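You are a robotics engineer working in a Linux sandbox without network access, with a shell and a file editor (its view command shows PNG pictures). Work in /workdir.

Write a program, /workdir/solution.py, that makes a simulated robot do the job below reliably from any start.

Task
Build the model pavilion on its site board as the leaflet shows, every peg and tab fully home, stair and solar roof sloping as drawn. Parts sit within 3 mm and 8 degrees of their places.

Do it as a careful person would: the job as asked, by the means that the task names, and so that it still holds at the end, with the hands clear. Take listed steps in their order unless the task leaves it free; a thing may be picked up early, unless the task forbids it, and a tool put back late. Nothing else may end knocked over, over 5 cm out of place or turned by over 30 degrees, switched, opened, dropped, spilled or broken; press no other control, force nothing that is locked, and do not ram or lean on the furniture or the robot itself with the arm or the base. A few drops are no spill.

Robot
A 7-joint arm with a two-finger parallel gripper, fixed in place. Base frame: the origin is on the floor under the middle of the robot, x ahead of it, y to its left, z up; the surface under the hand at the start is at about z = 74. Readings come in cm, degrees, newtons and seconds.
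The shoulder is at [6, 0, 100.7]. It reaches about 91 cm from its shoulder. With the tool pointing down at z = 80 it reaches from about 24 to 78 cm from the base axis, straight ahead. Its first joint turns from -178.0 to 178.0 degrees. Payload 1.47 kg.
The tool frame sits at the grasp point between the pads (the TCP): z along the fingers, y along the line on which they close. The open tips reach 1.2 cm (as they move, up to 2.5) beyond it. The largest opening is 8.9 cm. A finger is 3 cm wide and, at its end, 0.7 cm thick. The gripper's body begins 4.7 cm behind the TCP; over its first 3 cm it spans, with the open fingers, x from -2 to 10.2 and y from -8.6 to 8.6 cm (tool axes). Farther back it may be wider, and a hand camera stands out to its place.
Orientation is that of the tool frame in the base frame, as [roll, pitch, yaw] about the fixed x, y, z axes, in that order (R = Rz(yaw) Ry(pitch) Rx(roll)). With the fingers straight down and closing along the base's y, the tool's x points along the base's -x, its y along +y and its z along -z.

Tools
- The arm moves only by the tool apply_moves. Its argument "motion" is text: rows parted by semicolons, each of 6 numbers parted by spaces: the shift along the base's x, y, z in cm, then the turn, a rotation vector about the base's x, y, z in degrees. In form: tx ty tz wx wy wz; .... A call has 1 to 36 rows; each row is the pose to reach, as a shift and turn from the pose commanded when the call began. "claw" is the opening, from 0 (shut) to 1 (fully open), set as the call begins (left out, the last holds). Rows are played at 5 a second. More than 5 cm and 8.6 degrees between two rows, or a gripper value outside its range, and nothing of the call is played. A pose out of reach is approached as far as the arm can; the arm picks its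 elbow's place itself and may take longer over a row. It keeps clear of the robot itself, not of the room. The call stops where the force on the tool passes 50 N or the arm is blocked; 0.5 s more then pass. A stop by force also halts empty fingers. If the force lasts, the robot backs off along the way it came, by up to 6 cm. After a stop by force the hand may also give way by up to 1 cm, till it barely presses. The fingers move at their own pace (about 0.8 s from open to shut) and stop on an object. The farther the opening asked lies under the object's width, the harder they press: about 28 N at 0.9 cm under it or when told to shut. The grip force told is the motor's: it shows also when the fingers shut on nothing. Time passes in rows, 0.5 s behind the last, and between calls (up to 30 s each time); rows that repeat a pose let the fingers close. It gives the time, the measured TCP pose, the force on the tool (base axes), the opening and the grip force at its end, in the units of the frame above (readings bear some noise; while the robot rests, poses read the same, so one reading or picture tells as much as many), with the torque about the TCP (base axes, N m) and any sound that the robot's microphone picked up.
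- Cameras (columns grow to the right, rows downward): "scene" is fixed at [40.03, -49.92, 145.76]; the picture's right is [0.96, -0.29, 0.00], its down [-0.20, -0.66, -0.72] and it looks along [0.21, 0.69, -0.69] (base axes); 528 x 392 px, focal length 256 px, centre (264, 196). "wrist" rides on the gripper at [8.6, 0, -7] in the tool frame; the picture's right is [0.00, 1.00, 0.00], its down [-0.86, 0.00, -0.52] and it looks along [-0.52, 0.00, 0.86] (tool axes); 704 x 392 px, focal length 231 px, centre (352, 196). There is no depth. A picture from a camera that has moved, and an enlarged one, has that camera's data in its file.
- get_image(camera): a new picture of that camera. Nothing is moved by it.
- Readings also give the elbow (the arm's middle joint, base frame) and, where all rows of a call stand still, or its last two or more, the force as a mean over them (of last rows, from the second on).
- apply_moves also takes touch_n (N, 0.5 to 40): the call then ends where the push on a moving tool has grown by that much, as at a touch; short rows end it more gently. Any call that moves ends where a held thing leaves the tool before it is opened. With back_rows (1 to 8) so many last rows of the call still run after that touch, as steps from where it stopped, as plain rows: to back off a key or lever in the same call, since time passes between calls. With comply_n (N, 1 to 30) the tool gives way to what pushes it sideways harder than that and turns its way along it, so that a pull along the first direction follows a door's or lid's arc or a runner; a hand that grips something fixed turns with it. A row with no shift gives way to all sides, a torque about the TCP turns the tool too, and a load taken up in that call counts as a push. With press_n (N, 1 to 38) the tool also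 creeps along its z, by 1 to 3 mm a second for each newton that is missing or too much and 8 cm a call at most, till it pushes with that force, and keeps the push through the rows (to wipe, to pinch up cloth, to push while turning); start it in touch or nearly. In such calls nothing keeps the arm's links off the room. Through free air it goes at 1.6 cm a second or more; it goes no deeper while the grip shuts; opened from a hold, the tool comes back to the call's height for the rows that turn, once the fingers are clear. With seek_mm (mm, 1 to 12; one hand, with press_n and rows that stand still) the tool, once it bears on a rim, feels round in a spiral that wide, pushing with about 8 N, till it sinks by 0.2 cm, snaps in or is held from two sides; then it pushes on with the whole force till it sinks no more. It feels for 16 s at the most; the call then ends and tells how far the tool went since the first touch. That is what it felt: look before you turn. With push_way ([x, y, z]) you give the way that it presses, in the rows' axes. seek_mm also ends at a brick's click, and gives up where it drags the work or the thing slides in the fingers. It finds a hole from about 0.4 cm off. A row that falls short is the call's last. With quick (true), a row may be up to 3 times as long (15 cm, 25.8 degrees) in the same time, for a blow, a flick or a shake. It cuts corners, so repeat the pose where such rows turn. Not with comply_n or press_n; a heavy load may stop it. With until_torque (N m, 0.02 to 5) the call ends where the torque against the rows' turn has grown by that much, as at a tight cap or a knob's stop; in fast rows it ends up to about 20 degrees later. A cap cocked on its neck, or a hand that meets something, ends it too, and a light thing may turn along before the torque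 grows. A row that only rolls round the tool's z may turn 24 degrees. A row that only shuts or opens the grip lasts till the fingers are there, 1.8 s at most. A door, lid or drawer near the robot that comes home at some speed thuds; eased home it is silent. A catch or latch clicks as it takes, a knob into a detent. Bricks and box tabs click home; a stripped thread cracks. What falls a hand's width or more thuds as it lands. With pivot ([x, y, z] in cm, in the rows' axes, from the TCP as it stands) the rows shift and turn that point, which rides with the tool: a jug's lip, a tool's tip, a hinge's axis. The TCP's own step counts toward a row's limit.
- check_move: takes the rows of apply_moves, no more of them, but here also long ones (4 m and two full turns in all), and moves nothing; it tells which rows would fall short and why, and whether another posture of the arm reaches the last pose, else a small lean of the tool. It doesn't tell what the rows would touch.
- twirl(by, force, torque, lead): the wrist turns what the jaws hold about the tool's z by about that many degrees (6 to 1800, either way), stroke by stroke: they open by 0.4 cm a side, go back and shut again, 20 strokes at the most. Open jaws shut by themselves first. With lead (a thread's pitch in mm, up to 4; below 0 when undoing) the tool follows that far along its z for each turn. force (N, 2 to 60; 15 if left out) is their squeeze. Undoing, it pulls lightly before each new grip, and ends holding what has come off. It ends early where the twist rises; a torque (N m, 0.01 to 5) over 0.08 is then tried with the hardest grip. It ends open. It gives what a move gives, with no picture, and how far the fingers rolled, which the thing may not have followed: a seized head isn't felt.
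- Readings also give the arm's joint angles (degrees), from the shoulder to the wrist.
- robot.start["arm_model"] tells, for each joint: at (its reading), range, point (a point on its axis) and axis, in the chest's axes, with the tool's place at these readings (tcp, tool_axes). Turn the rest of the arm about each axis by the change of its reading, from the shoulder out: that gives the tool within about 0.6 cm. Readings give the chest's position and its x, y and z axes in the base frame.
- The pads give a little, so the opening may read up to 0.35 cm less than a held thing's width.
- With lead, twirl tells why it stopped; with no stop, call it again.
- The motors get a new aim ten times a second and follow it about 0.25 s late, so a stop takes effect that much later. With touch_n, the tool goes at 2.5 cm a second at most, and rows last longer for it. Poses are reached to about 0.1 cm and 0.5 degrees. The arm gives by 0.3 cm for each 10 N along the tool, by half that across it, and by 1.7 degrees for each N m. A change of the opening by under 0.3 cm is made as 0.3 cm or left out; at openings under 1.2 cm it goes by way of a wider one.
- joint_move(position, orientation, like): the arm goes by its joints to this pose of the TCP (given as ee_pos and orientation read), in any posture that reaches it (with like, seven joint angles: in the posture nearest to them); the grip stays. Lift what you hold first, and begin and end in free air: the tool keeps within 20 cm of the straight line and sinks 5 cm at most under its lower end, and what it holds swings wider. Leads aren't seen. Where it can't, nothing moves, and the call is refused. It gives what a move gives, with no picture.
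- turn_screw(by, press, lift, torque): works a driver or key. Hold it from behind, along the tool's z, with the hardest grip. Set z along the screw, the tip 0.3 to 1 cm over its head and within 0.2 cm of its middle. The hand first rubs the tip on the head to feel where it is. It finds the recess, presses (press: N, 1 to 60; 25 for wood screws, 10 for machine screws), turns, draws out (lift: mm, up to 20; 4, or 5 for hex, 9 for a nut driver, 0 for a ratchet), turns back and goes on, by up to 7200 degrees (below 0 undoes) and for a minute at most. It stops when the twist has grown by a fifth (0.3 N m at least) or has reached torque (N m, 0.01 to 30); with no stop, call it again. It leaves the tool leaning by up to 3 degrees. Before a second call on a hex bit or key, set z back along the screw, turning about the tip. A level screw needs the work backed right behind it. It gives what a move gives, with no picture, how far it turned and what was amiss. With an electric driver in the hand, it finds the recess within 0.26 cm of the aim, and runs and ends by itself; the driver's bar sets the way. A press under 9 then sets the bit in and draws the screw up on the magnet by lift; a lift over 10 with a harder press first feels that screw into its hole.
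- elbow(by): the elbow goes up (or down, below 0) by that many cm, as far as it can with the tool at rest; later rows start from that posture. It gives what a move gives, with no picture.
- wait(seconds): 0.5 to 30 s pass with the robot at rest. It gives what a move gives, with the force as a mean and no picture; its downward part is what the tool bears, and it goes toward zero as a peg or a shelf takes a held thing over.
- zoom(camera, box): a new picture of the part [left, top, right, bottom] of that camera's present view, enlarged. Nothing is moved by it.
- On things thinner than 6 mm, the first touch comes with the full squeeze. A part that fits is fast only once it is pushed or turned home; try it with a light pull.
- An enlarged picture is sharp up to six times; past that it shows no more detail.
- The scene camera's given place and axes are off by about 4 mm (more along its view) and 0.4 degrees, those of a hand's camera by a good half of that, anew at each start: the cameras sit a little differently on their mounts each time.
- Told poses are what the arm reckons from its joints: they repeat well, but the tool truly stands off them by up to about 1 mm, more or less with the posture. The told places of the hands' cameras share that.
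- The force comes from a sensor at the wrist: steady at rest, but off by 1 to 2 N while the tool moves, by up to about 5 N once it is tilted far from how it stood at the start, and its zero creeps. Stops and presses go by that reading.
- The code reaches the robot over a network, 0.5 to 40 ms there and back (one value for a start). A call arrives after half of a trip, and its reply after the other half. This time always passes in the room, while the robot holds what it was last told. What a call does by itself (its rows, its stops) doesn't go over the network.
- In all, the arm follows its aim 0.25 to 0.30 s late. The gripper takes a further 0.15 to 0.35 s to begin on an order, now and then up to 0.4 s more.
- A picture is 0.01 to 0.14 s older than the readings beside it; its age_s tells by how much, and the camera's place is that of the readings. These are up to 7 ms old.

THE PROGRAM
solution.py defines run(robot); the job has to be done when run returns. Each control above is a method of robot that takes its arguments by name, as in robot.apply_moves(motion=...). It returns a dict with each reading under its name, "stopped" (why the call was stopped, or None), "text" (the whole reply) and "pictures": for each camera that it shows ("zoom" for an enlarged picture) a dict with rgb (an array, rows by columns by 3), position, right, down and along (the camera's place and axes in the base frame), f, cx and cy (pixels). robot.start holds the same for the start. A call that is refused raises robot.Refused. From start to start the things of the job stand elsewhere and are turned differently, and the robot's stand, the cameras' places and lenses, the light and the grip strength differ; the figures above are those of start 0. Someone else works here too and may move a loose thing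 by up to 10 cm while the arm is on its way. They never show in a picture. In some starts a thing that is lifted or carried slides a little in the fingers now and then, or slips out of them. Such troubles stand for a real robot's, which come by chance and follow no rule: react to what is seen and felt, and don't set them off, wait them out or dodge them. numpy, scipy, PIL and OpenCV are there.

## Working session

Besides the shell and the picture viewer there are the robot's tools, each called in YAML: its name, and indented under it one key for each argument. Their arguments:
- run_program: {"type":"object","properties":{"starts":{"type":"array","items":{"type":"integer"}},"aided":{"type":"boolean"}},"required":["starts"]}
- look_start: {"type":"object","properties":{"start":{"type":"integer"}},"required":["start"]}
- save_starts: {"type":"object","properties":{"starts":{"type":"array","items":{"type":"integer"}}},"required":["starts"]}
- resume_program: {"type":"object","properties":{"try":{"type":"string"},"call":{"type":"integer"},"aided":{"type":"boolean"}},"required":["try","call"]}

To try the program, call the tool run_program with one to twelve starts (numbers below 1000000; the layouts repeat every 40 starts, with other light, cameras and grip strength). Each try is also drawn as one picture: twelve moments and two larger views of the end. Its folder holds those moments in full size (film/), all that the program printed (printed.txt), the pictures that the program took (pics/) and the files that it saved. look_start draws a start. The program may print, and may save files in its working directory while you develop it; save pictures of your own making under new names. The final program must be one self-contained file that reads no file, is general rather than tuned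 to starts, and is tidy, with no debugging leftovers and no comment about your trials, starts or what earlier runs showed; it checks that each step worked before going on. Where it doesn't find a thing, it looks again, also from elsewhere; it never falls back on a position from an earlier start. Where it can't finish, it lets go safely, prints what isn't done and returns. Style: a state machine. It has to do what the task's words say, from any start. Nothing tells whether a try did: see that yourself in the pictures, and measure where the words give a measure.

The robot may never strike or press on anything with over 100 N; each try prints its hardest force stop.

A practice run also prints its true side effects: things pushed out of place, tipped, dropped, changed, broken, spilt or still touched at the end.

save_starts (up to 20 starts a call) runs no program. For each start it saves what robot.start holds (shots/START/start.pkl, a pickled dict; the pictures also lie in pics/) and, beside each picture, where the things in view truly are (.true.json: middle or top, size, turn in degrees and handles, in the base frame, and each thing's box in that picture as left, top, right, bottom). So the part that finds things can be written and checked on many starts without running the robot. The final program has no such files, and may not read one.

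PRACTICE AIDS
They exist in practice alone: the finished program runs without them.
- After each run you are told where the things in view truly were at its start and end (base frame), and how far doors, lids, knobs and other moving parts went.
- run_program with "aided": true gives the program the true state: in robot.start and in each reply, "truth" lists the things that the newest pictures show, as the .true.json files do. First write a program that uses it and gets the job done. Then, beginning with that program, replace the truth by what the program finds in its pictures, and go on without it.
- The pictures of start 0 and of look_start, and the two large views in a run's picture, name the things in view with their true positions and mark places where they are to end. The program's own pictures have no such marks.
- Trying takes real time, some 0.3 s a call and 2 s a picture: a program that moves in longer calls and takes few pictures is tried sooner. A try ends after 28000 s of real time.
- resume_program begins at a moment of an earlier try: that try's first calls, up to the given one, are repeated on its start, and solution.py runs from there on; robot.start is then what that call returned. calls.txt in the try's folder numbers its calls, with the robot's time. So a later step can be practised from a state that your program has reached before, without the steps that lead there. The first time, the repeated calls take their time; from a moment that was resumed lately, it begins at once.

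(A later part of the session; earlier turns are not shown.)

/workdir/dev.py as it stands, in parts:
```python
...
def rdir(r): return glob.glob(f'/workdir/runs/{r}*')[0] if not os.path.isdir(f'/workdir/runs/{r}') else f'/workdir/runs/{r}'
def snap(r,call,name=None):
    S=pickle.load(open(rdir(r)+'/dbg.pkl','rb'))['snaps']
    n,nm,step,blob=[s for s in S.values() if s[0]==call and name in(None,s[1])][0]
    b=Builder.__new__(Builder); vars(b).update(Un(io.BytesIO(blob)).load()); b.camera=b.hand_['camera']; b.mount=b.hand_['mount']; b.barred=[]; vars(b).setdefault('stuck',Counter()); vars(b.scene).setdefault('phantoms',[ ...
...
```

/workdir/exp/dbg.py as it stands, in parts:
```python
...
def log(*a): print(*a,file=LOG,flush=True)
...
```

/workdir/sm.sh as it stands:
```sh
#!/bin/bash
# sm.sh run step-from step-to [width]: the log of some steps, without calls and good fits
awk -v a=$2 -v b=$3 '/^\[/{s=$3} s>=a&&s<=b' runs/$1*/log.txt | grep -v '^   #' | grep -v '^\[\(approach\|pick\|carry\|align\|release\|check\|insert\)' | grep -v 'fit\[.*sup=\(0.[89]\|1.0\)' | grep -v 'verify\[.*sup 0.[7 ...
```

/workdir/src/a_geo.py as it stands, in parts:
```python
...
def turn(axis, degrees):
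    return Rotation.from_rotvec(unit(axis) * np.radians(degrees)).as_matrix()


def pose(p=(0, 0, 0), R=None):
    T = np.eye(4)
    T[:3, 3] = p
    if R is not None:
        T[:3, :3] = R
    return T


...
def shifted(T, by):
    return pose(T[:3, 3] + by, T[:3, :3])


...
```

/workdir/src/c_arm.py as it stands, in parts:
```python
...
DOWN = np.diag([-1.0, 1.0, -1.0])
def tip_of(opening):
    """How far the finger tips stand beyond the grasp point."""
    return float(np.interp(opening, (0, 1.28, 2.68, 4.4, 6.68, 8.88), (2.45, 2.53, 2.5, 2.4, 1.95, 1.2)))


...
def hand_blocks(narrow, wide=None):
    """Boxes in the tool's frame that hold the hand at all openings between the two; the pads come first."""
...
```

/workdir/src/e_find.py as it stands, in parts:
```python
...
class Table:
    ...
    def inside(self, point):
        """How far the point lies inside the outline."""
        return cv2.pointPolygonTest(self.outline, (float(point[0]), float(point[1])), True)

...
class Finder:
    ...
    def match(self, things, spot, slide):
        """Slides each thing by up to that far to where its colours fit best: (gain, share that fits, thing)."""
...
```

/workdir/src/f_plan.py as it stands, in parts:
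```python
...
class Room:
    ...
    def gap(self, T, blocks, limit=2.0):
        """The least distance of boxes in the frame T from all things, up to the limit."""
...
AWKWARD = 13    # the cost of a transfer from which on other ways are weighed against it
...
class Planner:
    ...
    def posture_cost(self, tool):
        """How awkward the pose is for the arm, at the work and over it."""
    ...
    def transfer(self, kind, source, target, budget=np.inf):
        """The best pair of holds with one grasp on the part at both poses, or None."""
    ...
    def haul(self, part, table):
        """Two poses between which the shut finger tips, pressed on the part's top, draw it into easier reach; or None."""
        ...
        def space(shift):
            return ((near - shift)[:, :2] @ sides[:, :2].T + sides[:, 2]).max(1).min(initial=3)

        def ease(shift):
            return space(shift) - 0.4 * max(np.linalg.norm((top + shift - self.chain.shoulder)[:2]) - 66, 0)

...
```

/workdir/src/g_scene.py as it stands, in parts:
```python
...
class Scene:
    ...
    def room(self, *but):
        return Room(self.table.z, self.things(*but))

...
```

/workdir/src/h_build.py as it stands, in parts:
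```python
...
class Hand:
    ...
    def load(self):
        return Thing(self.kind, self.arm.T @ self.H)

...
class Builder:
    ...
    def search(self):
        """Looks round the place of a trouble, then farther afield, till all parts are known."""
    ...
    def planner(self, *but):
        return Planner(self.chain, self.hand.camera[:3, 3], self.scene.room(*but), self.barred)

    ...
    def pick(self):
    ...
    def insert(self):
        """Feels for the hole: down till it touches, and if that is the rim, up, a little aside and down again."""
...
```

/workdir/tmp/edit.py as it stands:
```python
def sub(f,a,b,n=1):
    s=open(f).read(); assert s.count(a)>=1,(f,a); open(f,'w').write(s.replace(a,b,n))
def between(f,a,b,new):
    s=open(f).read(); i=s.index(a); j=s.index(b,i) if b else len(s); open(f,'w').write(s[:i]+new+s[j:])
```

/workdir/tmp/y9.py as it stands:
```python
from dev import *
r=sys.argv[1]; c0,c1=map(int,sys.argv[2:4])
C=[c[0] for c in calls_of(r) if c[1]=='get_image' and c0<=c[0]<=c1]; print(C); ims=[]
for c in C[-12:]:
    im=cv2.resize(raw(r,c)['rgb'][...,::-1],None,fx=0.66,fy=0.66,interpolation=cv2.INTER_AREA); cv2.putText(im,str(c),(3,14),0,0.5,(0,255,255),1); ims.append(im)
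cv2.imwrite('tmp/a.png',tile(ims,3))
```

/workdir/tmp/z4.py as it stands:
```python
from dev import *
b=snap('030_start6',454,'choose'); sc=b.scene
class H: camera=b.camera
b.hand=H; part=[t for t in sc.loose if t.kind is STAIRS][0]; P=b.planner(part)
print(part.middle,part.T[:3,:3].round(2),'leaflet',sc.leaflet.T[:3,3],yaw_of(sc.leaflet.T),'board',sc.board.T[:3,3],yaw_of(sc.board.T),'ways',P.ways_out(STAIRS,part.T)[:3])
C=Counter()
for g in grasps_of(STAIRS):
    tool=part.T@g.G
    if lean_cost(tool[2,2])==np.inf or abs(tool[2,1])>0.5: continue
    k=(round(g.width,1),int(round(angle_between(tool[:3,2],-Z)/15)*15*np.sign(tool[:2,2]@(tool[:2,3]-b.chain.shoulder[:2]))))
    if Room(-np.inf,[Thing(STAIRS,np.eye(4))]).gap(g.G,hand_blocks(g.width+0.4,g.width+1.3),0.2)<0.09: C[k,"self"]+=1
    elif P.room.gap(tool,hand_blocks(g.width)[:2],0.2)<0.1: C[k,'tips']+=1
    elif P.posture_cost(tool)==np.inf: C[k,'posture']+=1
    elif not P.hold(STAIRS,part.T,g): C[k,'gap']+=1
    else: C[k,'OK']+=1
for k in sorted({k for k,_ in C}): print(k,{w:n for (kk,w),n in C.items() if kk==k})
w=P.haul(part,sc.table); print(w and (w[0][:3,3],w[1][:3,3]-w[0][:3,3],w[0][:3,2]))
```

run_program:
  starts: [17,6,4,9]

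```text
start 17: the program ran to its end; ended at 1264 s after 846 calls; force stops 0; side effects: none; picture: runs/031_start17/film.png
truly, at the start (base frame, cm): model site board middle [44.0, 6.4, 74.9], turned -83.0 degrees; grey lift core middle [28.8, 3.5, 76.5], turned -110.0 degrees; white column middle [32.5, 41.0, 77.2], turned -90.0 degrees; white column middle [32.5, 36.0, 77.2], turned -90.0 degrees; white column middle [32.5, 31.0, 77.2], turned -90.0 degrees; white column middle [32.5, 26.0, 77.2], turned -90.0 degrees; orange wall middle [38.0, 40.0, 76.9], turned -90.0 degrees; yellow end wall middle [41.1, -18.1, 77.2], turned -96.0 degrees; teal window screen middle [35.1, -21.0, 76.9], turned -96.0 degrees; round tree middle [46.9, 32.4, 76.8], turned -115.0 degrees; orange wall middle [38.0, 32.8, 76.9], turned -90.0 degrees; yellow end wall middle [40.7, -22.6, 77.2], turned -96.0 degrees; teal window screen middle [31.1, -20.6, 76.9], turned -96.0 degrees; round tree middle [31.3, 48.9, 76.8], turned 63.0 degrees; pointed tree middle [59.4, 15.9, 77.5], turned -50.0 degrees; red stair middle [31.8, -11.5, 76.8], turned -82.0 degrees
truly, at the end (base frame, cm): model site board middle [43.9, 6.4, 74.9], turned -83.0 degrees; yellow end wall middle [44.4, 15.4, 83.0], turned 97.0 degrees; round tree middle [36.0, 13.9, 78.0], turned 24.0 degrees; orange wall middle [41.0, 10.3, 77.7], turned -82.0 degrees; yellow end wall middle [46.0, 2.7, 83.0], turned -83.0 degrees; teal window screen middle [41.2, 8.6, 82.7], turned 97.0 degrees; round tree middle [37.3, 3.0, 78.0], turned -5.0 degrees; pointed tree middle [39.8, -5.2, 78.7], turned -123.0 degrees; red stair middle [47.4, 0.3, 78.0], turned -83.0 degrees; solar roof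 middle [45.7, 5.6, 86.4], turned -83.0 degrees; gold lantern middle [45.0, 11.0, 90.1], turned -170.0 degrees; white upper floor middle [45.2, 9.1, 82.7], turned -83.0 degrees; grey roof middle [45.2, 9.1, 86.1], turned -83.0 degrees; blue dome middle [45.0, 11.1, 87.8], turned -13.0 degrees; model parts holder middle [38.0, 33.5, 74.5], turned -90.0 degrees; leaflet middle [78.8, 4.2, 87.3], turned -86.0 degrees
built 20 real 1648 s 0:sear 13:reco 13:sear 13:lay_ 13:sear 15:hops5 16:reco 16:sear 16:lay_ 16:reco 16:sear 16:lay_

start 6: the program ran to its end; ended at 1071 s after 843 calls; force stops 0; side effects: none; picture: runs/031_start6/film.png
truly, at the start (base frame, cm): model site board middle [54.2, 32.7, 74.9], turned -49.0 degrees; grey lift core middle [41.9, 17.6, 76.5], turned -91.0 degrees; white column middle [11.4, 45.7, 77.2], turned -46.0 degrees; white column middle [14.9, 42.0, 77.2], turned -46.0 degrees; white column middle [18.3, 38.4, 77.2], turned -46.0 degrees; white column middle [21.8, 34.8, 77.2], turned -46.0 degrees; orange wall middle [16.1, 48.7, 76.9], turned -46.0 degrees; yellow end wall middle [62.6, 11.0, 77.2], turned -48.0 degrees; teal window screen middle [60.8, 4.6, 76.9], turned -48.0 degrees; round tree middle [33.6, 24.2, 76.8], turned 147.0 degrees; orange wall middle [21.1, 43.5, 76.9], turned -46.0 degrees; yellow end wall middle [65.6, 7.7, 77.2], turned -48.0 degrees; teal window screen middle [57.8, 1.9, 76.9], turned -48.0 degrees; round tree middle [10.7, 60.9, 76.8], turned 96.0 degrees; pointed tree middle [43.3, 56.5, 77.5], turned -145.0 degrees; red stair middle [79.3, -6.5, 76.8], turned 2.0 degrees
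truly, at the end (base frame, cm): model site board middle [54.2, 32.7, 74.9], turned -49.0 degrees; white column middle [60.9, 33.4, 78.0], turned -169.0 degrees; white column middle [46.5, 37.7, 78.0], turned -18.0 degrees; white column middle [54.9, 28.1, 78.0], turned -79.0 degrees; yellow end wall middle [49.5, 40.4, 83.0], turned 131.0 degrees; round tree middle [33.6, 24.2, 76.8], turned 147.0 degrees; orange wall middle [49.5, 34.2, 77.7], turned -49.0 degrees; yellow end wall middle [58.0, 30.8, 83.0], turned -49.0 degrees; teal window screen middle [50.8, 32.9, 82.7], turned -49.0 degrees; round tree middle [10.7, 60.9, 76.8], turned 96.0 degrees; pointed tree middle [43.3, 56.5, 77.5], turned -145.0 degrees; red stair middle [69.3, 37.7, 74.9], turned 102.0 degrees; solar roof middle [56.1, 32.9, 86.4], turned -49.0 degrees; gold lantern middle [52.4, 37.0, 90.1], turned -40.0 degrees; white upper floor middle [53.7, 35.6, 82.7], turned 131.0 degrees; grey roof middle [53.8, 35.6, 86.1], turned -49.0 degrees
Not done, as there is no way to take the stair: stair, pointed tree, round tree, round tree
built 16 real 1425 s 10:hops3 13:reco 13:sear 16:lay_ 16:reco 16:sear 16:sear 16:drag 16:sear 16:drag 16:sear 16:drag 16:sear 16:drag 16:sear 16:drag 16:sear 16:drag 16:sear 16:drag 16:sear 16:drag 16:sear

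start 4: the program ran to its end; ended at 1177 s after 942 calls; force stops 0; side effects: pv stair on the floor; picture: runs/031_start4/film.png
truly, at the start (base frame, cm): model site board middle [34.6, 34.4, 74.9], turned 133.0 degrees; grey lift core middle [48.1, 41.2, 76.5], turned -58.0 degrees; white column middle [5.0, 53.9, 77.2], turned -50.0 degrees; white column middle [8.3, 50.1, 77.2], turned -50.0 degrees; white column middle [11.5, 46.3, 77.2], turned -50.0 degrees; white column middle [14.7, 42.5, 77.2], turned -50.0 degrees; orange wall middle [9.9, 56.7, 76.9], turned -50.0 degrees; yellow end wall middle [50.4, 22.3, 77.2], turned -49.0 degrees; teal window screen middle [48.5, 15.9, 76.9], turned -49.0 degrees; round tree middle [47.1, 57.0, 76.8], turned 134.0 degrees; orange wall middle [14.5, 51.2, 76.9], turned -50.0 degrees; yellow end wall middle [53.4, 18.9, 77.2], turned -49.0 degrees; teal window screen middle [45.4, 13.3, 76.9], turned -49.0 degrees; round tree middle [2.3, 63.6, 76.8], turned 142.0 degrees; pointed tree middle [37.4, 59.2, 77.5], turned -179.0 degrees; red stair middle [76.5, 32.5, 76.8], turned -165.0 degrees
truly, at the end (base frame, cm): model site board middle [34.8, 34.2, 74.9], turned 133.0 degrees; white column middle [28.1, 33.3, 78.0], turned -3.0 degrees; orange wall middle [31.3, 30.0, 77.7], turned -47.0 degrees; round tree middle [47.1, 57.0, 76.8], turned 134.0 degrees; yellow end wall middle [31.1, 36.1, 83.0], turned 133.0 degrees; round tree middle [2.3, 63.6, 76.8], turned 142.0 degrees; pointed tree middle [37.4, 59.2, 77.5], turned -179.0 degrees; solar roof middle [33.1, 34.0, 86.4], turned 133.0 degrees; gold lantern middle [36.8, 29.9, 90.1], turned 176.0 degrees; white upper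 floor middle [35.4, 31.4, 82.7], turned 133.0 degrees; grey roof middle [35.5, 31.4, 86.1], turned 133.0 degrees; blue dome middle [36.8, 29.9, 87.8], turned 100.0 degrees; model parts holder middle [14.1, 51.8, 74.5], turned -50.0 degrees
Not done, as the stair was not found: stair, pointed tree, round tree, round tree
built 16 real 1577 s 2:reco 2:sear 9:hops5 10:hops5 11:hops5 13:reco 13:sear 13:lay_ 13:sear 14:lay_ 16:reco 16:sear 16:sear 16:sear

start 9: the program ran to its end; ended at 1084 s after 778 calls; force stops 0; side effects: none; picture: runs/031_start9/film.png
truly, at the start (base frame, cm): model site board middle [45.2, -4.4, 74.9], turned 91.0 degrees; grey lift core middle [25.3, 8.9, 76.5], turned 29.0 degrees; orange wall middle [34.2, 29.6, 76.9], turned -89.0 degrees; yellow end wall middle [35.7, -22.6, 77.2], turned -90.0 degrees; teal window screen middle [30.0, -26.2, 76.9], turned -90.0 degrees; round tree middle [41.2, 34.8, 76.8], turned -12.0 degrees; orange wall middle [34.3, 22.4, 76.9], turned -89.0 degrees; yellow end wall middle [35.7, -27.1, 77.2], turned -90.0 degrees; teal window screen middle [26.0, -26.2, 76.9], turned -90.0 degrees; round tree middle [35.1, 40.3, 76.8], turned 46.0 degrees; pointed tree middle [30.4, 5.6, 77.5], turned 146.0 degrees; red stair middle [27.4, -11.9, 76.8], turned -115.0 degrees; solar roof middle [47.4, -48.8, 75.1], turned 167.0 degrees; gold lantern middle [53.8, -35.2, 75.2], turned -19.0 degrees; white upper floor middle [55.2, 26.3, 76.5], turned -70.0 degrees; grey roof middle [51.4, -25.7, 74.9], turned 4.0 degrees
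truly, at the end (base frame, cm): model site board middle [45.1, -4.4, 74.9], turned 91.0 degrees; orange wall middle [39.6, -5.1, 77.7], turned -89.0 degrees; yellow end wall middle [43.9, -13.3, 83.0], turned -89.0 degrees; teal window screen middle [39.7, -7.0, 82.7], turned -89.0 degrees; round tree middle [52.3, -12.8, 78.0], turned -54.0 degrees; yellow end wall middle [43.7, -0.5, 83.0], turned -89.0 degrees; round tree middle [52.1, -1.8, 78.0], turned 1.0 degrees; pointed tree middle [50.4, 6.7, 78.7], turned 135.0 degrees; red stair middle [42.3, 2.0, 78.0], turned 91.0 degrees; solar roof middle [43.7, -3.4, 86.4], turned 91.0 degrees; gold lantern middle [43.8, -9.0, 90.1], turned 11.0 degrees; white upper floor middle [43.7, -6.9, 82.7], turned -89.0 degrees; grey roof middle [43.8, -6.9, 86.1], turned 91.0 degrees; blue dome middle [43.8, -9.0, 87.8], turned -106.0 degrees; leaflet middle [71.0, -14.4, 87.3], turned -90.0 degrees; model parts holder middle [34.3, 23.1, 74.5], turned -89.0 degrees
built 20 real 1421 s 0:sear 5:hops4 7:sear 13:reco 13:sear 16:reco 16:sear 16:reco 16:sear 16:lay_ 16:sear 16:reco 16:sear
```

```bash
cd /workdir && ./sm.sh 031_start6 16 16 190 | head -16; C=$(grep -m1 '^\[drag' runs/031_start6/log.txt | awk '{print $5}'); sed -i "s/snap('030_start6',454/snap('031_start6',$C/" tmp/z4.py; python3 tmp/z4.py | sed 's/np.float64//' | grep -v "^((.*{'self': [0-9]*}" | grep 'gap\|OK\|leaflet\|None\|array'; python3 tmp/y9.py 031_start6 $((C-21)) $C
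```

```text
[lay_down] step 16 call 458 t=717 real=946
[choose] step 16 call 464 t=724 real=953
 grasp stair G [1. 2.1 6.4] z [0. 0. -1.] w 1.4 costs 2.54 0.08 0.51 play 1.3 1.3 lean 0>0 seat
 !! made drop [63.89, 30.15, 95.4]
[recover] step 16 call 476 t=738 real=972
[search] step 16 call 478 t=747 real=973
 find stair: 1.58 [71.17 36.95 74.9] yaw 17 tilt 91 sup 0.93 2.6s
[choose] step 16 call 499 t=763 real=997
[search] step 16 call 499 t=763 real=999
[choose] step 16 call 499 t=763 real=999
[drag] step 16 call 499 t=763 real=1001
[search] step 16 call 505 t=792 real=1018
 find stair: 0.00 0.0s
 !! short #506 row 6 (row 6: the arm is stretched; short by 3.8 cm and 0.0 degrees)
joints allow a turn [22.9, 60.6, -3.3, 20.9, 26.1, 88.9, 113.4]
 find stair: 1.47 [69.3 37.67 74.87] yaw 17 tilt 91 sup 0.87 3.8s
 [ 1.    0.01 -0.01]] leaflet [75.46  39.068 73.958] -53.64724848129793 board [53.646 35.492 75.759] -48.83366746371138 ways [array([0., 0., 0.])]
((1.4), 15) {'gap': 6, 'tips': 4}
((2.1), 15) {'gap': 6, 'tips': 4}
((2.8), 15) {'gap': 6, 'tips': 4}
((3.5), 15) {'gap': 6, 'tips': 4}
(array([71.173, 35.914, 78.609]), array([-1.932,  0.518,  0.   ]), array([ 0.   ,  0.423, -0.906]))
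[481, 488, 495]
```

View /workdir/tmp/a.png

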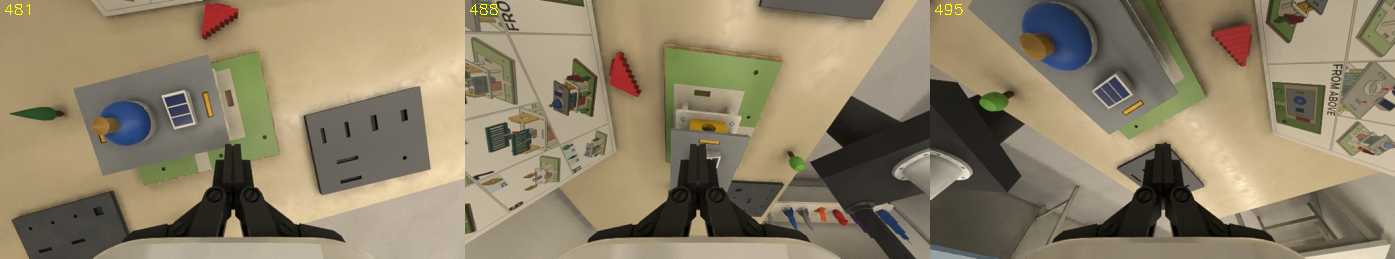

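```bash
cd /workdir && python3 - <<'E'
import sys; sys.path.insert(0,'tmp')
from edit import *
between('src/f_plan.py',"        shifts = [length * turn(Z, a)[0] for a in range(0, 360, 15) for length in (2, 4, 6)]",None,'''        def frees(shift):
            return self.transfer(part.kind, shifted(part.T, shift), shifted(part.T, shift), AWKWARD)

        shifts = [length * turn(Z, a)[0] for a in range(0, 360, 15) for length in (2, 4, 6, 9, 13)]
        shifts = [s for s in shifts if table.inside(top + s) > 4
                  and all(space(by) > min(space(0), 0.3) - 0.1 for by in np.linspace(0, s, 8))]
        shifts.sort(key=lambda s: 0.1 * np.linalg.norm(s) - ease(s))
        for shift in itertools.chain(filter(frees, shifts), (s for s in shifts if ease(s) > ease(0) + 0.5)):
            for lean in (0, 25, 45):
                turns = [turn(Z, twist) @ turn(Y, -lean) @ DOWN for twist in range(0, 360, 30)]
                tools = [pose(top + 1.5 * np.sin(np.radians(lean)) * Z - tip_of(0) * R[:, 2], R) for R in turns]
                way = [*np.linspace(0, shift, 5), 2 * Z, 5 * Z, shift + 3 * Z]
                rated = [(self.posture_cost(T) + self.posture_cost(shifted(T, shift)), T) for T in tools
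                         if all(self.room.gap(shifted(T, by), hand_blocks(0)) > 0.3 for by in way)]
                cost, tool = min(rated, key=lambda r: r[0], default=(np.inf, None))
                if cost < np.inf:
                    return tool, shifted(tool, shift)
        return None
''')
E
cat > tmp/z6.py <<'E'
from dev import *
r=sys.argv[1]; S=list(pickle.load(open(rdir(r)+'/dbg.pkl','rb'))['snaps'].values())
for n,nm,step,_ in [s for s in S if s[1]=='drag'][:2]:
    b=snap(r,n,'drag'); sc=b.scene
    class H: camera=b.camera
    b.hand=H; part=b.part
    for k in range(3):
        P=b.planner(part); t0=time.time()
        if P.transfer(part.kind,part.T,part.T): print(r,n,'takeable at',part.middle); break
        w=P.haul(part,sc.table); print(r,n,part.kind.name,part.middle,w and (w[1][:3,3]-w[0][:3,3],w[0][:3,2]),'%.0fs'%(time.time()-t0),flush=True)
        if not w: break
        part.T=shifted(part.T,w[1][:3,3]-w[0][:3,3])
E
python3 tmp/z6.py 031_start6 & python3 tmp/z6.py 030_start6; wait
```

```text
030_start6 454 takeable at [72.152 35.836 74.865]
030_start6 503 takeable at [73.086 37.546 74.933]
031_start6 499 stair [71.173 36.949 74.902] (array([ 3.   , -5.196,  0.   ]), array([ 0.   ,  0.707, -0.707])) 22s
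031_start6 499 takeable at [74.173 31.753 74.902]
031_start6 548 stair [69.3   37.672 74.873] (array([-1.   ,  1.732,  0.   ]), array([ 0.   ,  0.423, -0.906])) 5s
031_start6 548 takeable at [68.3   39.404 74.873]
```

```bash
cd /workdir && python3 - <<'E'
import glob,re
import numpy as np
tot=0;sl=0
for f in sorted(glob.glob('runs/0[123]*/log.txt')):
    L=open(f).read().split('\n'); state=None; pick=None; kind=''; last=None
    for i,l in enumerate(L):
        if l.startswith('['): state=l[1:l.index(']')]; 
        if l.startswith('[carry') and prev=='pick': tot+=1; pick=last; dist=0; n=0
        if l.startswith('['): prev=state
        if l.startswith('  grasp'): kind=l.split(' G ')[0][8:]
        m=re.match(r'   #(\d+) \w+ n=(\d+).*-> p=\[([^]]*)\]',l)
        if m:
            p=np.array(eval(m[3]))
            if 'held thing left' in l:
                sl+=1; row=re.search(r'row (\d+)',l)[1]
                print(f[5:16],kind[:10],state,'row',row,'of',m[2],'touch' if 'touch_n' in l else '','z %.0f'%p[2],'from pick %.0f'%(np.linalg.norm((p-pick)[:2]) if pick is not None else -1),'up %.0f'%(p[2]-pick[2] if pick is not None else -1))
            last=p
print(sl,'of',tot)
E
```

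```text
018_start1/ column carry row 13 of 17  z 86 from pick 20 up 4
019_start2/ lift core carry row 18 of 18  z 83 from pick 20 up 2
020_start1/ round tree carry row 9 of 36  z 86 from pick 12 up 5
020_start4/ column carry row 15 of 21  z 86 from pick 24 up 4
020_start4/ column carry row 7 of 19  z 87 from pick 9 up 5
020_start5/ column carry row 9 of 16  z 85 from pick 12 up 4
020_start5/ column pick row 6 of 6  z 80 from pick 6 up -1
021_start13 solar roof carry row 13 of 24  z 85 from pick 17 up 5
021_start2/ upper floo carry row 6 of 23  z 87 from pick 7 up 6
021_start8/ dome carry row 25 of 36  z 84 from pick 41 up 6
022_start9/ column pick row 6 of 6  z 79 from pick 38 up -0
028_start16 column carry row 14 of 21  z 86 from pick 20 up 4
029_start18 orange wal carry row 14 of 31  z 86 from pick 4 up 5
029_start19 yellow end carry row 5 of 24  z 85 from pick 4 up 6
029_start5/ stair carry row 21 of 24  z 79 from pick 6 up 0
030_start19 solar roof carry row 12 of 21  z 85 from pick 17 up 7
031_start4/ orange wal carry row 11 of 22  z 86 from pick 13 up 6
031_start9/ stair pick row 4 of 4  z 81 from pick 33 up 3
18 of 871
```

```bash
cd /workdir; ls; wc -l src/*; cat mk.sh; cat src/0_head.py
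```

```text
cl.sh
dev.py
exp
lg.sh
log.txt
mk.sh
mont.py
old
pics
runs
shots
sm.sh
solution.py
src
start0
tmp
    20 src/0_head.py
   212 src/a_geo.py
   222 src/b_kit.py
   168 src/c_arm.py
   335 src/d_see.py
   272 src/e_find.py
   341 src/f_plan.py
   243 src/g_scene.py
   471 src/h_build.py
  2284 total
#!/bin/bash
# usage: mk.sh [stop step] [run dir] [snapshot call]     (no arguments: the final program)
if [ -z "$1" ]; then cat src/*.py > solution.py; exit; fi
cat src/*.py exp/dbg.py > solution.py
echo "STOP=$1" >> solution.py
if [ -z "$2" ]; then echo "RESUME=None" >> solution.py; else python3 - "$2" "$3" "$4" >> solution.py <<'PY'
import pickle,sys,base64
S=pickle.load(open(f'runs/{sys.argv[1]}/dbg.pkl','rb'))['snaps']
n,name,step,blob=[s for s in S.values() if s[0]==int(sys.argv[2]) and (not sys.argv[3] or s[1]==sys.argv[3])][0]
print('RESUME=',(n,name,base64.b64encode(blob).decode()))
PY
fi
"""Builds the model pavilion of the leaflet on its site board.

Every part is a solid model that is found by its colour and measured by fitting its edges in pictures
of the hand's camera. A state machine then takes the parts in the leaflet's order: look, plan a grasp
that also suits the seat, pick, measure the part in the fingers, measure the seat, insert by touch,
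let go and check. Lengths are in cm, angles in degrees unless said otherwise.
"""
import itertools
from collections import Counter
from dataclasses import dataclass
from functools import cached_property, lru_cache, reduce

import cv2
import numpy as np
from scipy.ndimage import gaussian_filter1d, maximum_filter1d
from scipy.optimize import least_squares
from scipy.spatial import ConvexHull
from scipy.spatial.distance import cdist
from scipy.spatial.transform import Rotation
```

```bash
cd /workdir; sed -n 1,420p src/h_build.py
```

```text
# ---------------------------------------------------------------- the builder
ENTRY = 0.8     # how far the peg's end stands over its hole while the two are measured
IN_HAND = np.array([0.25, 0.06, 0.25, 1.0, 4.0, 1.0])   # spread for a part in the fingers, in the tool's frame
HOPS = sorted(((0.15 * i, 0.15 * j) for i in range(-4, 5) for j in range(-2, 3)), key=lambda h: np.hypot(h[0], 1.7 * h[1]))
OVERLOOKS = ((0, 52), (38, 52), (50, 34), (0, 32), (-50, 34), (-38, 52))    # bearing from the board's, and radius
SIDES = ((0, 25), (-70, -6), (70, -6), (-120, -6), (120, -6), (0, -8), (0, 40))  # twist and lean of views of one place


class Hand:
    """The arm with its camera and the part that it holds. H is that part's pose in the tool's frame."""

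    def __init__(self, robot, scene):
        self.robot, self.scene, self.arm = robot, scene, Arm(robot)
        self.chain = self.arm.chain
        self.camera = inv(self.arm.T) @ camera_of(robot.start['pictures']['wrist'])
        self.mount = np.eye(4)
        self.kind = self.H = None

    @property
    def load(self):
        return Thing(self.kind, self.arm.T @ self.H)

    def hold(self, kind, H):
        self.kind, self.H, self.arm.held = kind, H, self.arm.opening

    def let_go(self, opening):
        self.kind, self.H, self.arm.held = None, None, 0.0
        self.arm.grip(opening)

    def travel(self, goal, opening=None):
        """Takes the hand, and what it holds, to the goal by a clear way; tells whether it got there."""
        arm, held = self.arm, self.H is not None
        if arm.q[5] < 0 or self.chain.solve(arm.T, limited=False) is None:
            self.soar(self.vantage(self.chain.bearing(arm.T[:3, 3]), 50))
        arm.raise_elbow()
        blocks = hand_blocks(*sorted(round(w, 1) for w in (arm.opening, arm.opening if opening is None else opening)))
        path = route(self.scene.room(), self.chain, arm.T, goal, blocks, (self.H, self.kind.shape.blocks) if held else None)
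        if path is None:
            return False
        step = 3.0 if held else 4.0
        rows = between(arm.T, path[0], 2.0) + [path[0]] * bool(path[0][2, 3] > arm.T[2, 3] + 0.5)
        for T, following in zip(path[1:], path[2:] + [None]):
            if following is None or len(between(rows[-1], following, step)) > 1:
                rows += between(rows[-1], T, step)
        if arm.follow(rows, opening) or not arm.at(path[-1]):
            return False
        return not arm.line(goal, 0.5 if held else 2.0, rest=1, **(dict(touch_n=5) if held else {}))

    def visit(self, T, opening=0.0):
        """The same for a place to look from, which has to be well clear of all things."""
        return self.scene.room().gap(T, hand_blocks(0, round(opening, 1)), 3) > 2.5 and self.travel(T, opening)

    def picture(self, raw):
        return Picture(raw, self.arm.T, self.arm.opening, self.mount)

    def look(self, *things):
        """The camera's picture, and an enlarged one of these things."""
        whole = self.picture(self.robot.get_image(camera='wrist')['pictures']['wrist'])
        size = np.array(whole.size)
        uv = np.clip(whole.project(np.vstack([apply(t.T, t.kind.shape.points) for t in things])), 0, size)
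        share = np.clip(((np.ptp(uv, axis=0) + 2.0 * whole.scale(things[0].middle)) / size).max(), 0.25, 0.6)
        corner = np.clip((uv.min(0) + uv.max(0) - share * size) / 2, 0, size * (1 - share))
        frame = np.r_[corner, corner + share * size].astype(int).tolist()
        return [whole, self.picture(self.robot.zoom(camera='wrist', box=frame)['pictures']['zoom'])]

    def scan(self):
        """The camera's whole view at twice the detail."""
        whole = self.robot.get_image(camera='wrist')['pictures']['wrist']
        h, w = whole['rgb'].shape[:2]
        quarters = [self.robot.zoom(camera='wrist', box=[x, y, x + w // 2, y + h // 2])['pictures']['zoom']
                    for y in (0, h // 2) for x in (0, w // 2)]
        return self.picture(mosaic(whole, quarters))

    def facing(self, point, distance, R, high=0.25):
        """The tool's pose with that rotation that shows the point in the picture, high over the finger tips."""
        return pose(point - R @ apply(self.camera, distance * unit((0, -high, 1))), R)

    def attitude(self, point, twist=0.0, lean=28.0):
        """A rotation of the tool for looking at the point; these defaults look straight down."""
        return turn(Z, self.chain.bearing(point) + 180 + twist) @ turn(Y, lean) @ DOWN

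    def look_round(self, point, distance, sides, count):
        """Views of the point from so many of the sides."""
        views = (self.scan() for side in sides if self.visit(self.facing(point, distance, self.attitude(point, *side))))
        return list(itertools.islice(views, count))

    def look_across(self, part, tool, opening):
        """Close pictures of the part from another side than the one that the camera has in that pose of the tool."""
        upright = swung(tool[:3, 2], -Z) @ tool[:3, :3]
        twist = yaw_of(upright @ self.attitude(part.middle, 0, 0).T)
        for aside in np.copysign(70, twist) * np.array([-1, 1, 0]):
            T = self.facing(part.middle, 19, self.attitude(part.middle, twist + aside, -10))
            if not self.scene.room(part).screens((T @ self.camera)[:3, 3], part.middle) and self.visit(T, opening):
                return self.look(part)
        return []

    def vantage(self, bearing, radius):
        """The tool's pose that looks straight down on that place from high over it."""
        point = np.r_[self.chain.shoulder[:2] + radius * turn(Z, bearing)[:2, 0], TABLE_Z]
        return self.facing(point, 47, self.attitude(point), 0.0)

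    def soar(self, T):
        """Goes up, then by the joints to a vantage; tells whether it got there."""
        arm, q, opening = self.arm, self.chain.solve(T), 0 if self.H is None else None
        if arm.T[2, 3] < TABLE_Z + 30:
            arm.line(shifted(arm.T, Z * (TABLE_Z + 36 - arm.T[2, 3])), opening=opening)
        if arm.q[5] < 0:    # a wrist that has folded over can rise only with the tool leaning outward
            arm.line(pose(T[:3, 3], swung(arm.T[:3, 2], T[:3, 2]) @ arm.T[:3, :3]))
        return q is not None and arm.swing(T, q) and not arm.line(T, rest=1, opening=opening)

    def overlook(self, bearing, places):
        """Views of the table from high over these places."""
        vantages = [self.vantage(bearing + aside, radius) for aside, radius in places]
        return [self.scan() for T in vantages if self.soar(T) or self.scene.board and self.visit(T)]

    def measure_load(self, pictures):
        """Measures where the part is in the fingers; tells whether it is known. It may have slid or swung far."""
        frame = self.arm.T @ pose((0, 0, tip_of(self.arm.opening) - 0.8))
        seen = fit(self.load, pictures, self.scene.things(), IN_HAND, frame)
        if seen.support < 0.7:
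            far = fit(self.load, pictures, self.scene.things(), 3 * IN_HAND, frame)
            seen = far if far.support > seen.support + 0.12 else seen
        if seen.support > 0.55:
            self.H = inv(self.arm.T) @ seen.T
        return seen.support > 0.55 or seen.edges < 60


class Builder:
    """The state machine. Each state is a method that does one thing and returns the next state."""

    def __init__(self, robot):
        self.scene = Scene()
        self.hand = Hand(robot, self.scene)
        self.arm, self.chain = self.hand.arm, self.hand.chain
        self.views = []
        self.step = 0
        self.part = self.take = self.put = None
        self.seating = True     # whether the part goes to its seat or to a rest on the table
        self.trouble = None     # where to begin a search
        self.barred = []
        self.tries = Counter()
        self.stuck = Counter()  # how often there was no way to take a part of each kind
        self.failure = None

    def run(self):
        state = self.survey
        while state is not None:
            state = self.do(state)

    def do(self, state):
        try:
            return state()
        except Slipped:
            return self.let_down if self.arm.opening > 0.3 else self.recover
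        except (self.hand.robot.Refused, ValueError, RuntimeError, cv2.error) as error:    # or a fit has broken down
            print(f'{state.__name__} failed: {error}')
            if state == self.finish:
                return None
            if self.spent('error', 3) or self.scene.board is None:
                return self.give_up('a step kept failing') if self.hand.H is None else self.let_down
            return self.choose if self.hand.H is None else self.set_aside

    def spent(self, what, limit):
        """Counts a try at something in this step; tells whether there were too many."""
        self.tries[what, self.step] += 1
        return self.tries[what, self.step] > limit

    def give_up(self, why):
        self.failure = why
        return self.finish

    # ------------------------------------------------------------ states: getting to know the table
    def survey(self):
        scene, hand = self.scene, self.hand
        first, views = self.chain.bearing(self.arm.T[:3, 3]), []
        for aside in np.sign(first) * np.array([0, -40, 40, -80, 80]):
            views += hand.overlook(first, [(aside, 52)])
            scene.table = Table(TABLE_Z, views, self.chain.shoulder[:2] - 120)
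            board, merit = scene.finder(views).find(BOARD)
            if merit > 1.1:
                break
        else:
            return self.give_up('the site board was not found')
        scene.board = board
        self.views = hand.overlook(self.chain.bearing(board.middle), OVERLOOKS)
        scene.board = fit(board, self.views, [], np.array([0.5, 0.5, 1.0, 0.2, 0.2, 2.0]))
        scene.table = Table(scene.board.T[2, 3] - BOARD_TOP, self.views, self.chain.shoulder[:2] - 120)
        scene.leaflet = find_leaflet(self.views, scene.table, self.chain.shoulder)
        return self.calibrate

    def calibrate(self):
        scene, hand = self.scene, self.hand
        self.views += hand.look_round(scene.board.middle, 25, ((-110, -5), (-50, -12), (0, 25), (50, -12), (110, -5)), 5)
        hand.mount, scene.board.T = calibrated(scene.board, self.views)
        scene.table.z = scene.board.T[2, 3] - BOARD_TOP
        for picture in self.views:
            picture.remount(hand.mount)
        return self.take_stock

    def take_stock(self):
        self.scene.leaflet = find_leaflet(self.views, self.scene.table, self.chain.shoulder)
        self.scene.find_racks(self.views)
        self.scene.find_parts(self.views)
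        self.views = []
        return self.search if self.scene.lacking() else self.choose

    def search(self):
        """Looks round the place of a trouble, then farther afield, till all parts are known."""
        scene, hand = self.scene, self.hand
        bearing = self.chain.bearing(scene.board.middle)
        rounds = [lambda: hand.look_round(self.trouble, 26, SIDES, 3)] * (self.trouble is not None)
        rounds += [lambda: hand.overlook(bearing, OVERLOOKS)]
        rounds += [lambda p=p: hand.look_round(p, 32, SIDES, 2) for p in scene.table.places(self.chain.shoulder)]
        for look in rounds:
            if scene.update(look()):
                break
        else:
            scene.phantoms.clear()
        self.trouble = None
        return self.choose

    # ------------------------------------------------------------ states: planning
    def choose(self):
        scene = self.scene
        self.step = scene.tally()
        if self.step is None:
            return self.inspect
        kind = LEAFLET_STEPS[self.step][0]
        if self.spent('choose', 16):
            return self.give_up(f'the {kind.name} would not go home')
        strays = [t for t in scene.loose if scene.on_board(t)]
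        parts = [t for t in strays if t.kind is not kind] or strays or [t for t in scene.loose if t.kind is kind]
        if not parts:
            return self.give_up(f'the {kind.name} was not found') if self.spent('search', 2) else self.search
        for self.part, holds in self.plans(sorted(parts, key=lambda t: abs(t.T[2, 2]) < 0.99)):
            if holds:
                self.take, self.put = holds
                self.seating = scene.is_home(Thing(self.part.kind, self.put.T), self.step)
                return self.approach
        self.part, self.trouble = parts[0], parts[0].middle
        self.stuck[self.part.kind] += 1
        if self.stuck[self.part.kind] > 9:
            return self.give_up(f'there is no way to take the {self.part.kind.name}')
        return self.search if self.stuck[self.part.kind] == 1 else self.drag

    def plans(self, parts):
        """What to move next so that one of the parts gets home or off the board, best first: a part and its holds or None."""
        scene, seat, first = self.scene, self.scene.seat(self.step), parts[0]
        if first.kind is LEAFLET_STEPS[self.step][0]:
            for part in parts:
                yield part, self.planner(part).transfer(part.kind, part.T, seat, AWKWARD)
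            for part in parts:
                yield part, self.planner(part).detour(part.kind, part.T, seat, scene.free_spot(self.chain.shoulder, part))
        else:
            for part in parts:
                yield part, self.clearing(part)
        others = scene.loose + scene.removable() * (self.stuck[first.kind] > 1)
        distances = {t: np.linalg.norm(t.middle - first.middle) for t in others if t is not first}
        near = sorted((t for t in distances if distances[t] < 12), key=distances.get)
        for other in sorted(near, key=lambda t: not self.planner(first, t).transfer(first.kind, first.T, first.T)):
            yield other, self.clearing(other)

    def planner(self, *but):
        return Planner(self.chain, self.hand.camera[:3, 3], self.scene.room(*but), self.barred)

    def clearing(self, part):
        """The holds that take a part out of the way."""
        planner = self.planner(part)
        rests = planner.rests(part.kind, self.scene.free_spot(self.chain.shoulder, part))
        return planner.cheapest(part.kind, part.T, rests)[1]

    # ------------------------------------------------------------ states: taking a part
    def approach(self):
        scene, hand, part, take = self.scene, self.hand, self.part, self.take
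        opening, pictures = take.grasp.width + take.play, []
        if take.blind or tilt_of(aligned(part.kind, part.T, np.eye(4))) > 10 or angle_between(take.tool[:3, 2], -Z) > 20:
            pictures += hand.look_across(part, take.tool, opening)
        if not hand.travel(withdrawn(take.tool, HOVER), opening):
            return self.back_off
        pictures += hand.look(part)
        seen, merit = scene.finder(pictures, part).confirm(scene.verify(part, pictures) or part)
        near = [t for t in scene.loose if t is not part and np.linalg.norm(t.middle - part.middle) < 16]
        if merit < LIKELY and seen.support < 0.8 or scene.doubles(seen, part):
            scene.reject(part)
            self.barred.append(take.tool)
        moved = any(scene.verify(t, pictures[::2]) is None for t in near) and not self.spent('neighbours', 2)
        if moved or part not in scene.parts:
            self.trouble = part.middle
            return self.search
        shift, turned = apart(part.kind, seen.T, part.T)
        part.T, take.T = seen.T, aligned(part.kind, seen.T, take.T)
        return self.choose if shift > 0.5 or turned > 8 or scene.is_home(part, self.step) else self.pick

    def pick(self):
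        arm, take = self.arm, self.take
        arm.line(withdrawn(take.tool, HOVER - 1.5), 1.0)
        touched = arm.line(take.tool, 0.5, touch_n=4) or arm.line(take.tool)
        if touched and arm.T[2, 3] > take.tool[2, 3] + 0.3:
            return self.back_off
        arm.grip(0)
        if arm.opening < 0.2:
            self.scene.reject(self.part)
            self.trouble = self.part.middle
        if not -0.45 < arm.opening - take.grasp.width < 0.3:
            arm.grip(take.grasp.width + take.play)
            return self.back_off
        error = offset(inv(arm.T) @ take.tool, np.eye(4))
        self.scene.forget(self.part)
        self.hand.hold(self.part.kind, nudged(np.eye(4), error * [1, 0, 1, 0, 1, 0]) @ inv(take.grasp.G))
        if arm.rise(LIFT, 0.4):
            return self.release
        self.step_aside(take)
        return self.carry

    def step_aside(self, hold):
        if hold.aside.any():
            self.arm.line(shifted(self.arm.aim, hold.aside), 0.4, rest=1, touch_n=5)

    def back_off(self):
        """After a failed try to take a part: up again, and rather not that way once more."""
        self.barred.append(self.take.tool)
        self.arm.line(withdrawn(self.arm.aim, HOVER), 1.0, rest=1)
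        return self.choose if self.trouble is None else self.search

    def drag(self):
        """Draws a part that can't be taken where it lies into the open, if that can be done."""
        arm, way = self.arm, self.planner(self.part).haul(self.part, self.scene.table)
        if way and self.hand.travel(shifted(way[0], 4 * Z), 0):
            if arm.line(shifted(way[0], -0.8 * Z), 0.25, touch_n=3):
                end = shifted(arm.T, way[1][:3, 3] - way[0][:3, 3])
                arm.follow([arm.T] * 5 + between(arm.T, end, 0.3) + [end], press_n=6, push_way=[0, 0, -1])
            arm.rise(5)
        (self.scene.forget if self.part.support > 0.7 else self.scene.reject)(self.part)
        return self.search

    def let_down(self):
        """Lowers a part that hangs anyhow in the fingers till it touches something."""
        self.arm.held = 0.0
        self.arm.line(shifted(self.arm.aim, (self.scene.table.z - self.arm.aim[2, 3]) * Z), 0.5, touch_n=3)
        return self.recover

    def recover(self):
        """The part has left the hand: up and away from it, and look where it lies."""
        self.trouble = np.r_[self.hand.load.middle[:2], self.scene.table.z + 3]
        self.hand.let_go(self.arm.opening + 0.8)
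        self.arm.rise(5)
        return self.search

    # ------------------------------------------------------------ states: placing a part
    def tool_for(self, up):
        """The tool's pose that has the held part that far over its goal."""
        kind, H = self.hand.kind, self.hand.H
        return shifted(aligned(kind, self.put.T, self.put.tool @ H), up * Z) @ inv(H)

    @property
    def short(self):
        """How far the held part stands over its goal."""
        return self.hand.load.middle[2] - Thing(self.hand.kind, self.tool_for(0) @ self.hand.H).middle[2]

    def carry(self):
        """Takes the part close to its goal, or, where that would hide it from the camera, high over it."""
        if self.hand.travel(shifted(self.tool_for(11 if self.put.blind else PEG + ENTRY), self.put.aside)):
            return self.align
        self.arm.rise(4)
        return self.set_aside if self.spent('carry', 1) else self.carry

    def align(self):
        scene, hand, arm = self.scene, self.hand, self.arm
        for _ in range(3):
            pictures = hand.look(hand.load, Thing(hand.kind, self.tool_for(0) @ hand.H))
            known = hand.measure_load(pictures)
            if self.seating:
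                seat = scene.seat_in(pictures, self.step, hand.load)
                if seat is None or not known:
                    self.trouble = self.put.T[:3, 3]
                    self.step_aside(self.put)
                    return self.set_aside
                self.put.T = aligned(hand.kind, seat, self.put.T)
            d = offset(self.tool_for(PEG + ENTRY), arm.T)
            if np.linalg.norm(d[:2]) < 0.25 and np.linalg.norm(d[3:]) < 0.025:
                break
            arm.line(self.tool_for(PEG + ENTRY), 0.3, rest=1, touch_n=5)
        return self.insert if self.seating else self.lay_down

    def insert(self):
        """Feels for the hole: down till it touches, and if that is the rim, up, a little aside and down again."""
        arm = self.arm
        across = unit(arm.T[:3, 1] * [1, 1, 0])
        hops = [x * np.cross(Z, across) + y * across for x, y in HOPS[:(5, 13, 25)[self.tries['insert', self.step] % 3]]]
        felt, over = [], PEG + 0.25
        while hops:
            hop = hops.pop(0)
            arm.line(shifted(self.tool_for(over), hop), 0.3)
            arm.line(shifted(self.tool_for(-0.9), hop), 0.1, touch_n=9)
            felt.append((self.short, hop))
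            (lowest, best), rim = min(felt, key=lambda f: f[0]), max(short for short, _ in felt)
            if self.short < max(0.12, rim - 0.36):
                return self.release
            if rim > PEG + 0.5:     # that is no rim
                break
            if lowest < rim - 0.36 and best is not hop:
                hops.insert(0, best)
                felt = [f for f in felt if f[1] is not best]
            over = max(over, rim + 0.35)
            arm.line(shifted(arm.aim, (over - self.short) * Z), 0.3)
        self.tries['insert', self.step] += 1
        arm.line(self.tool_for(max(PEG, self.short) + ENTRY), 0.3, rest=1)
        self.step_aside(self.put)
        if self.tries['insert', self.step] % 3:
            return self.carry if self.put.blind else self.align
        self.trouble = self.put.T[:3, 3]
        return self.set_aside

    def set_aside(self):
        """Finds a rest on the table for the part as it is held."""
        hand, planner = self.hand, self.planner()
        grasp = Grasp(inv(hand.H), self.take.grasp.width, 0.0)
        rests = planner.rests(hand.kind, self.scene.free_spot(self.chain.shoulder, hand.load))
        holds = [(risk, planner.hold(hand.kind, T, grasp)) for risk, T in rests]
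```

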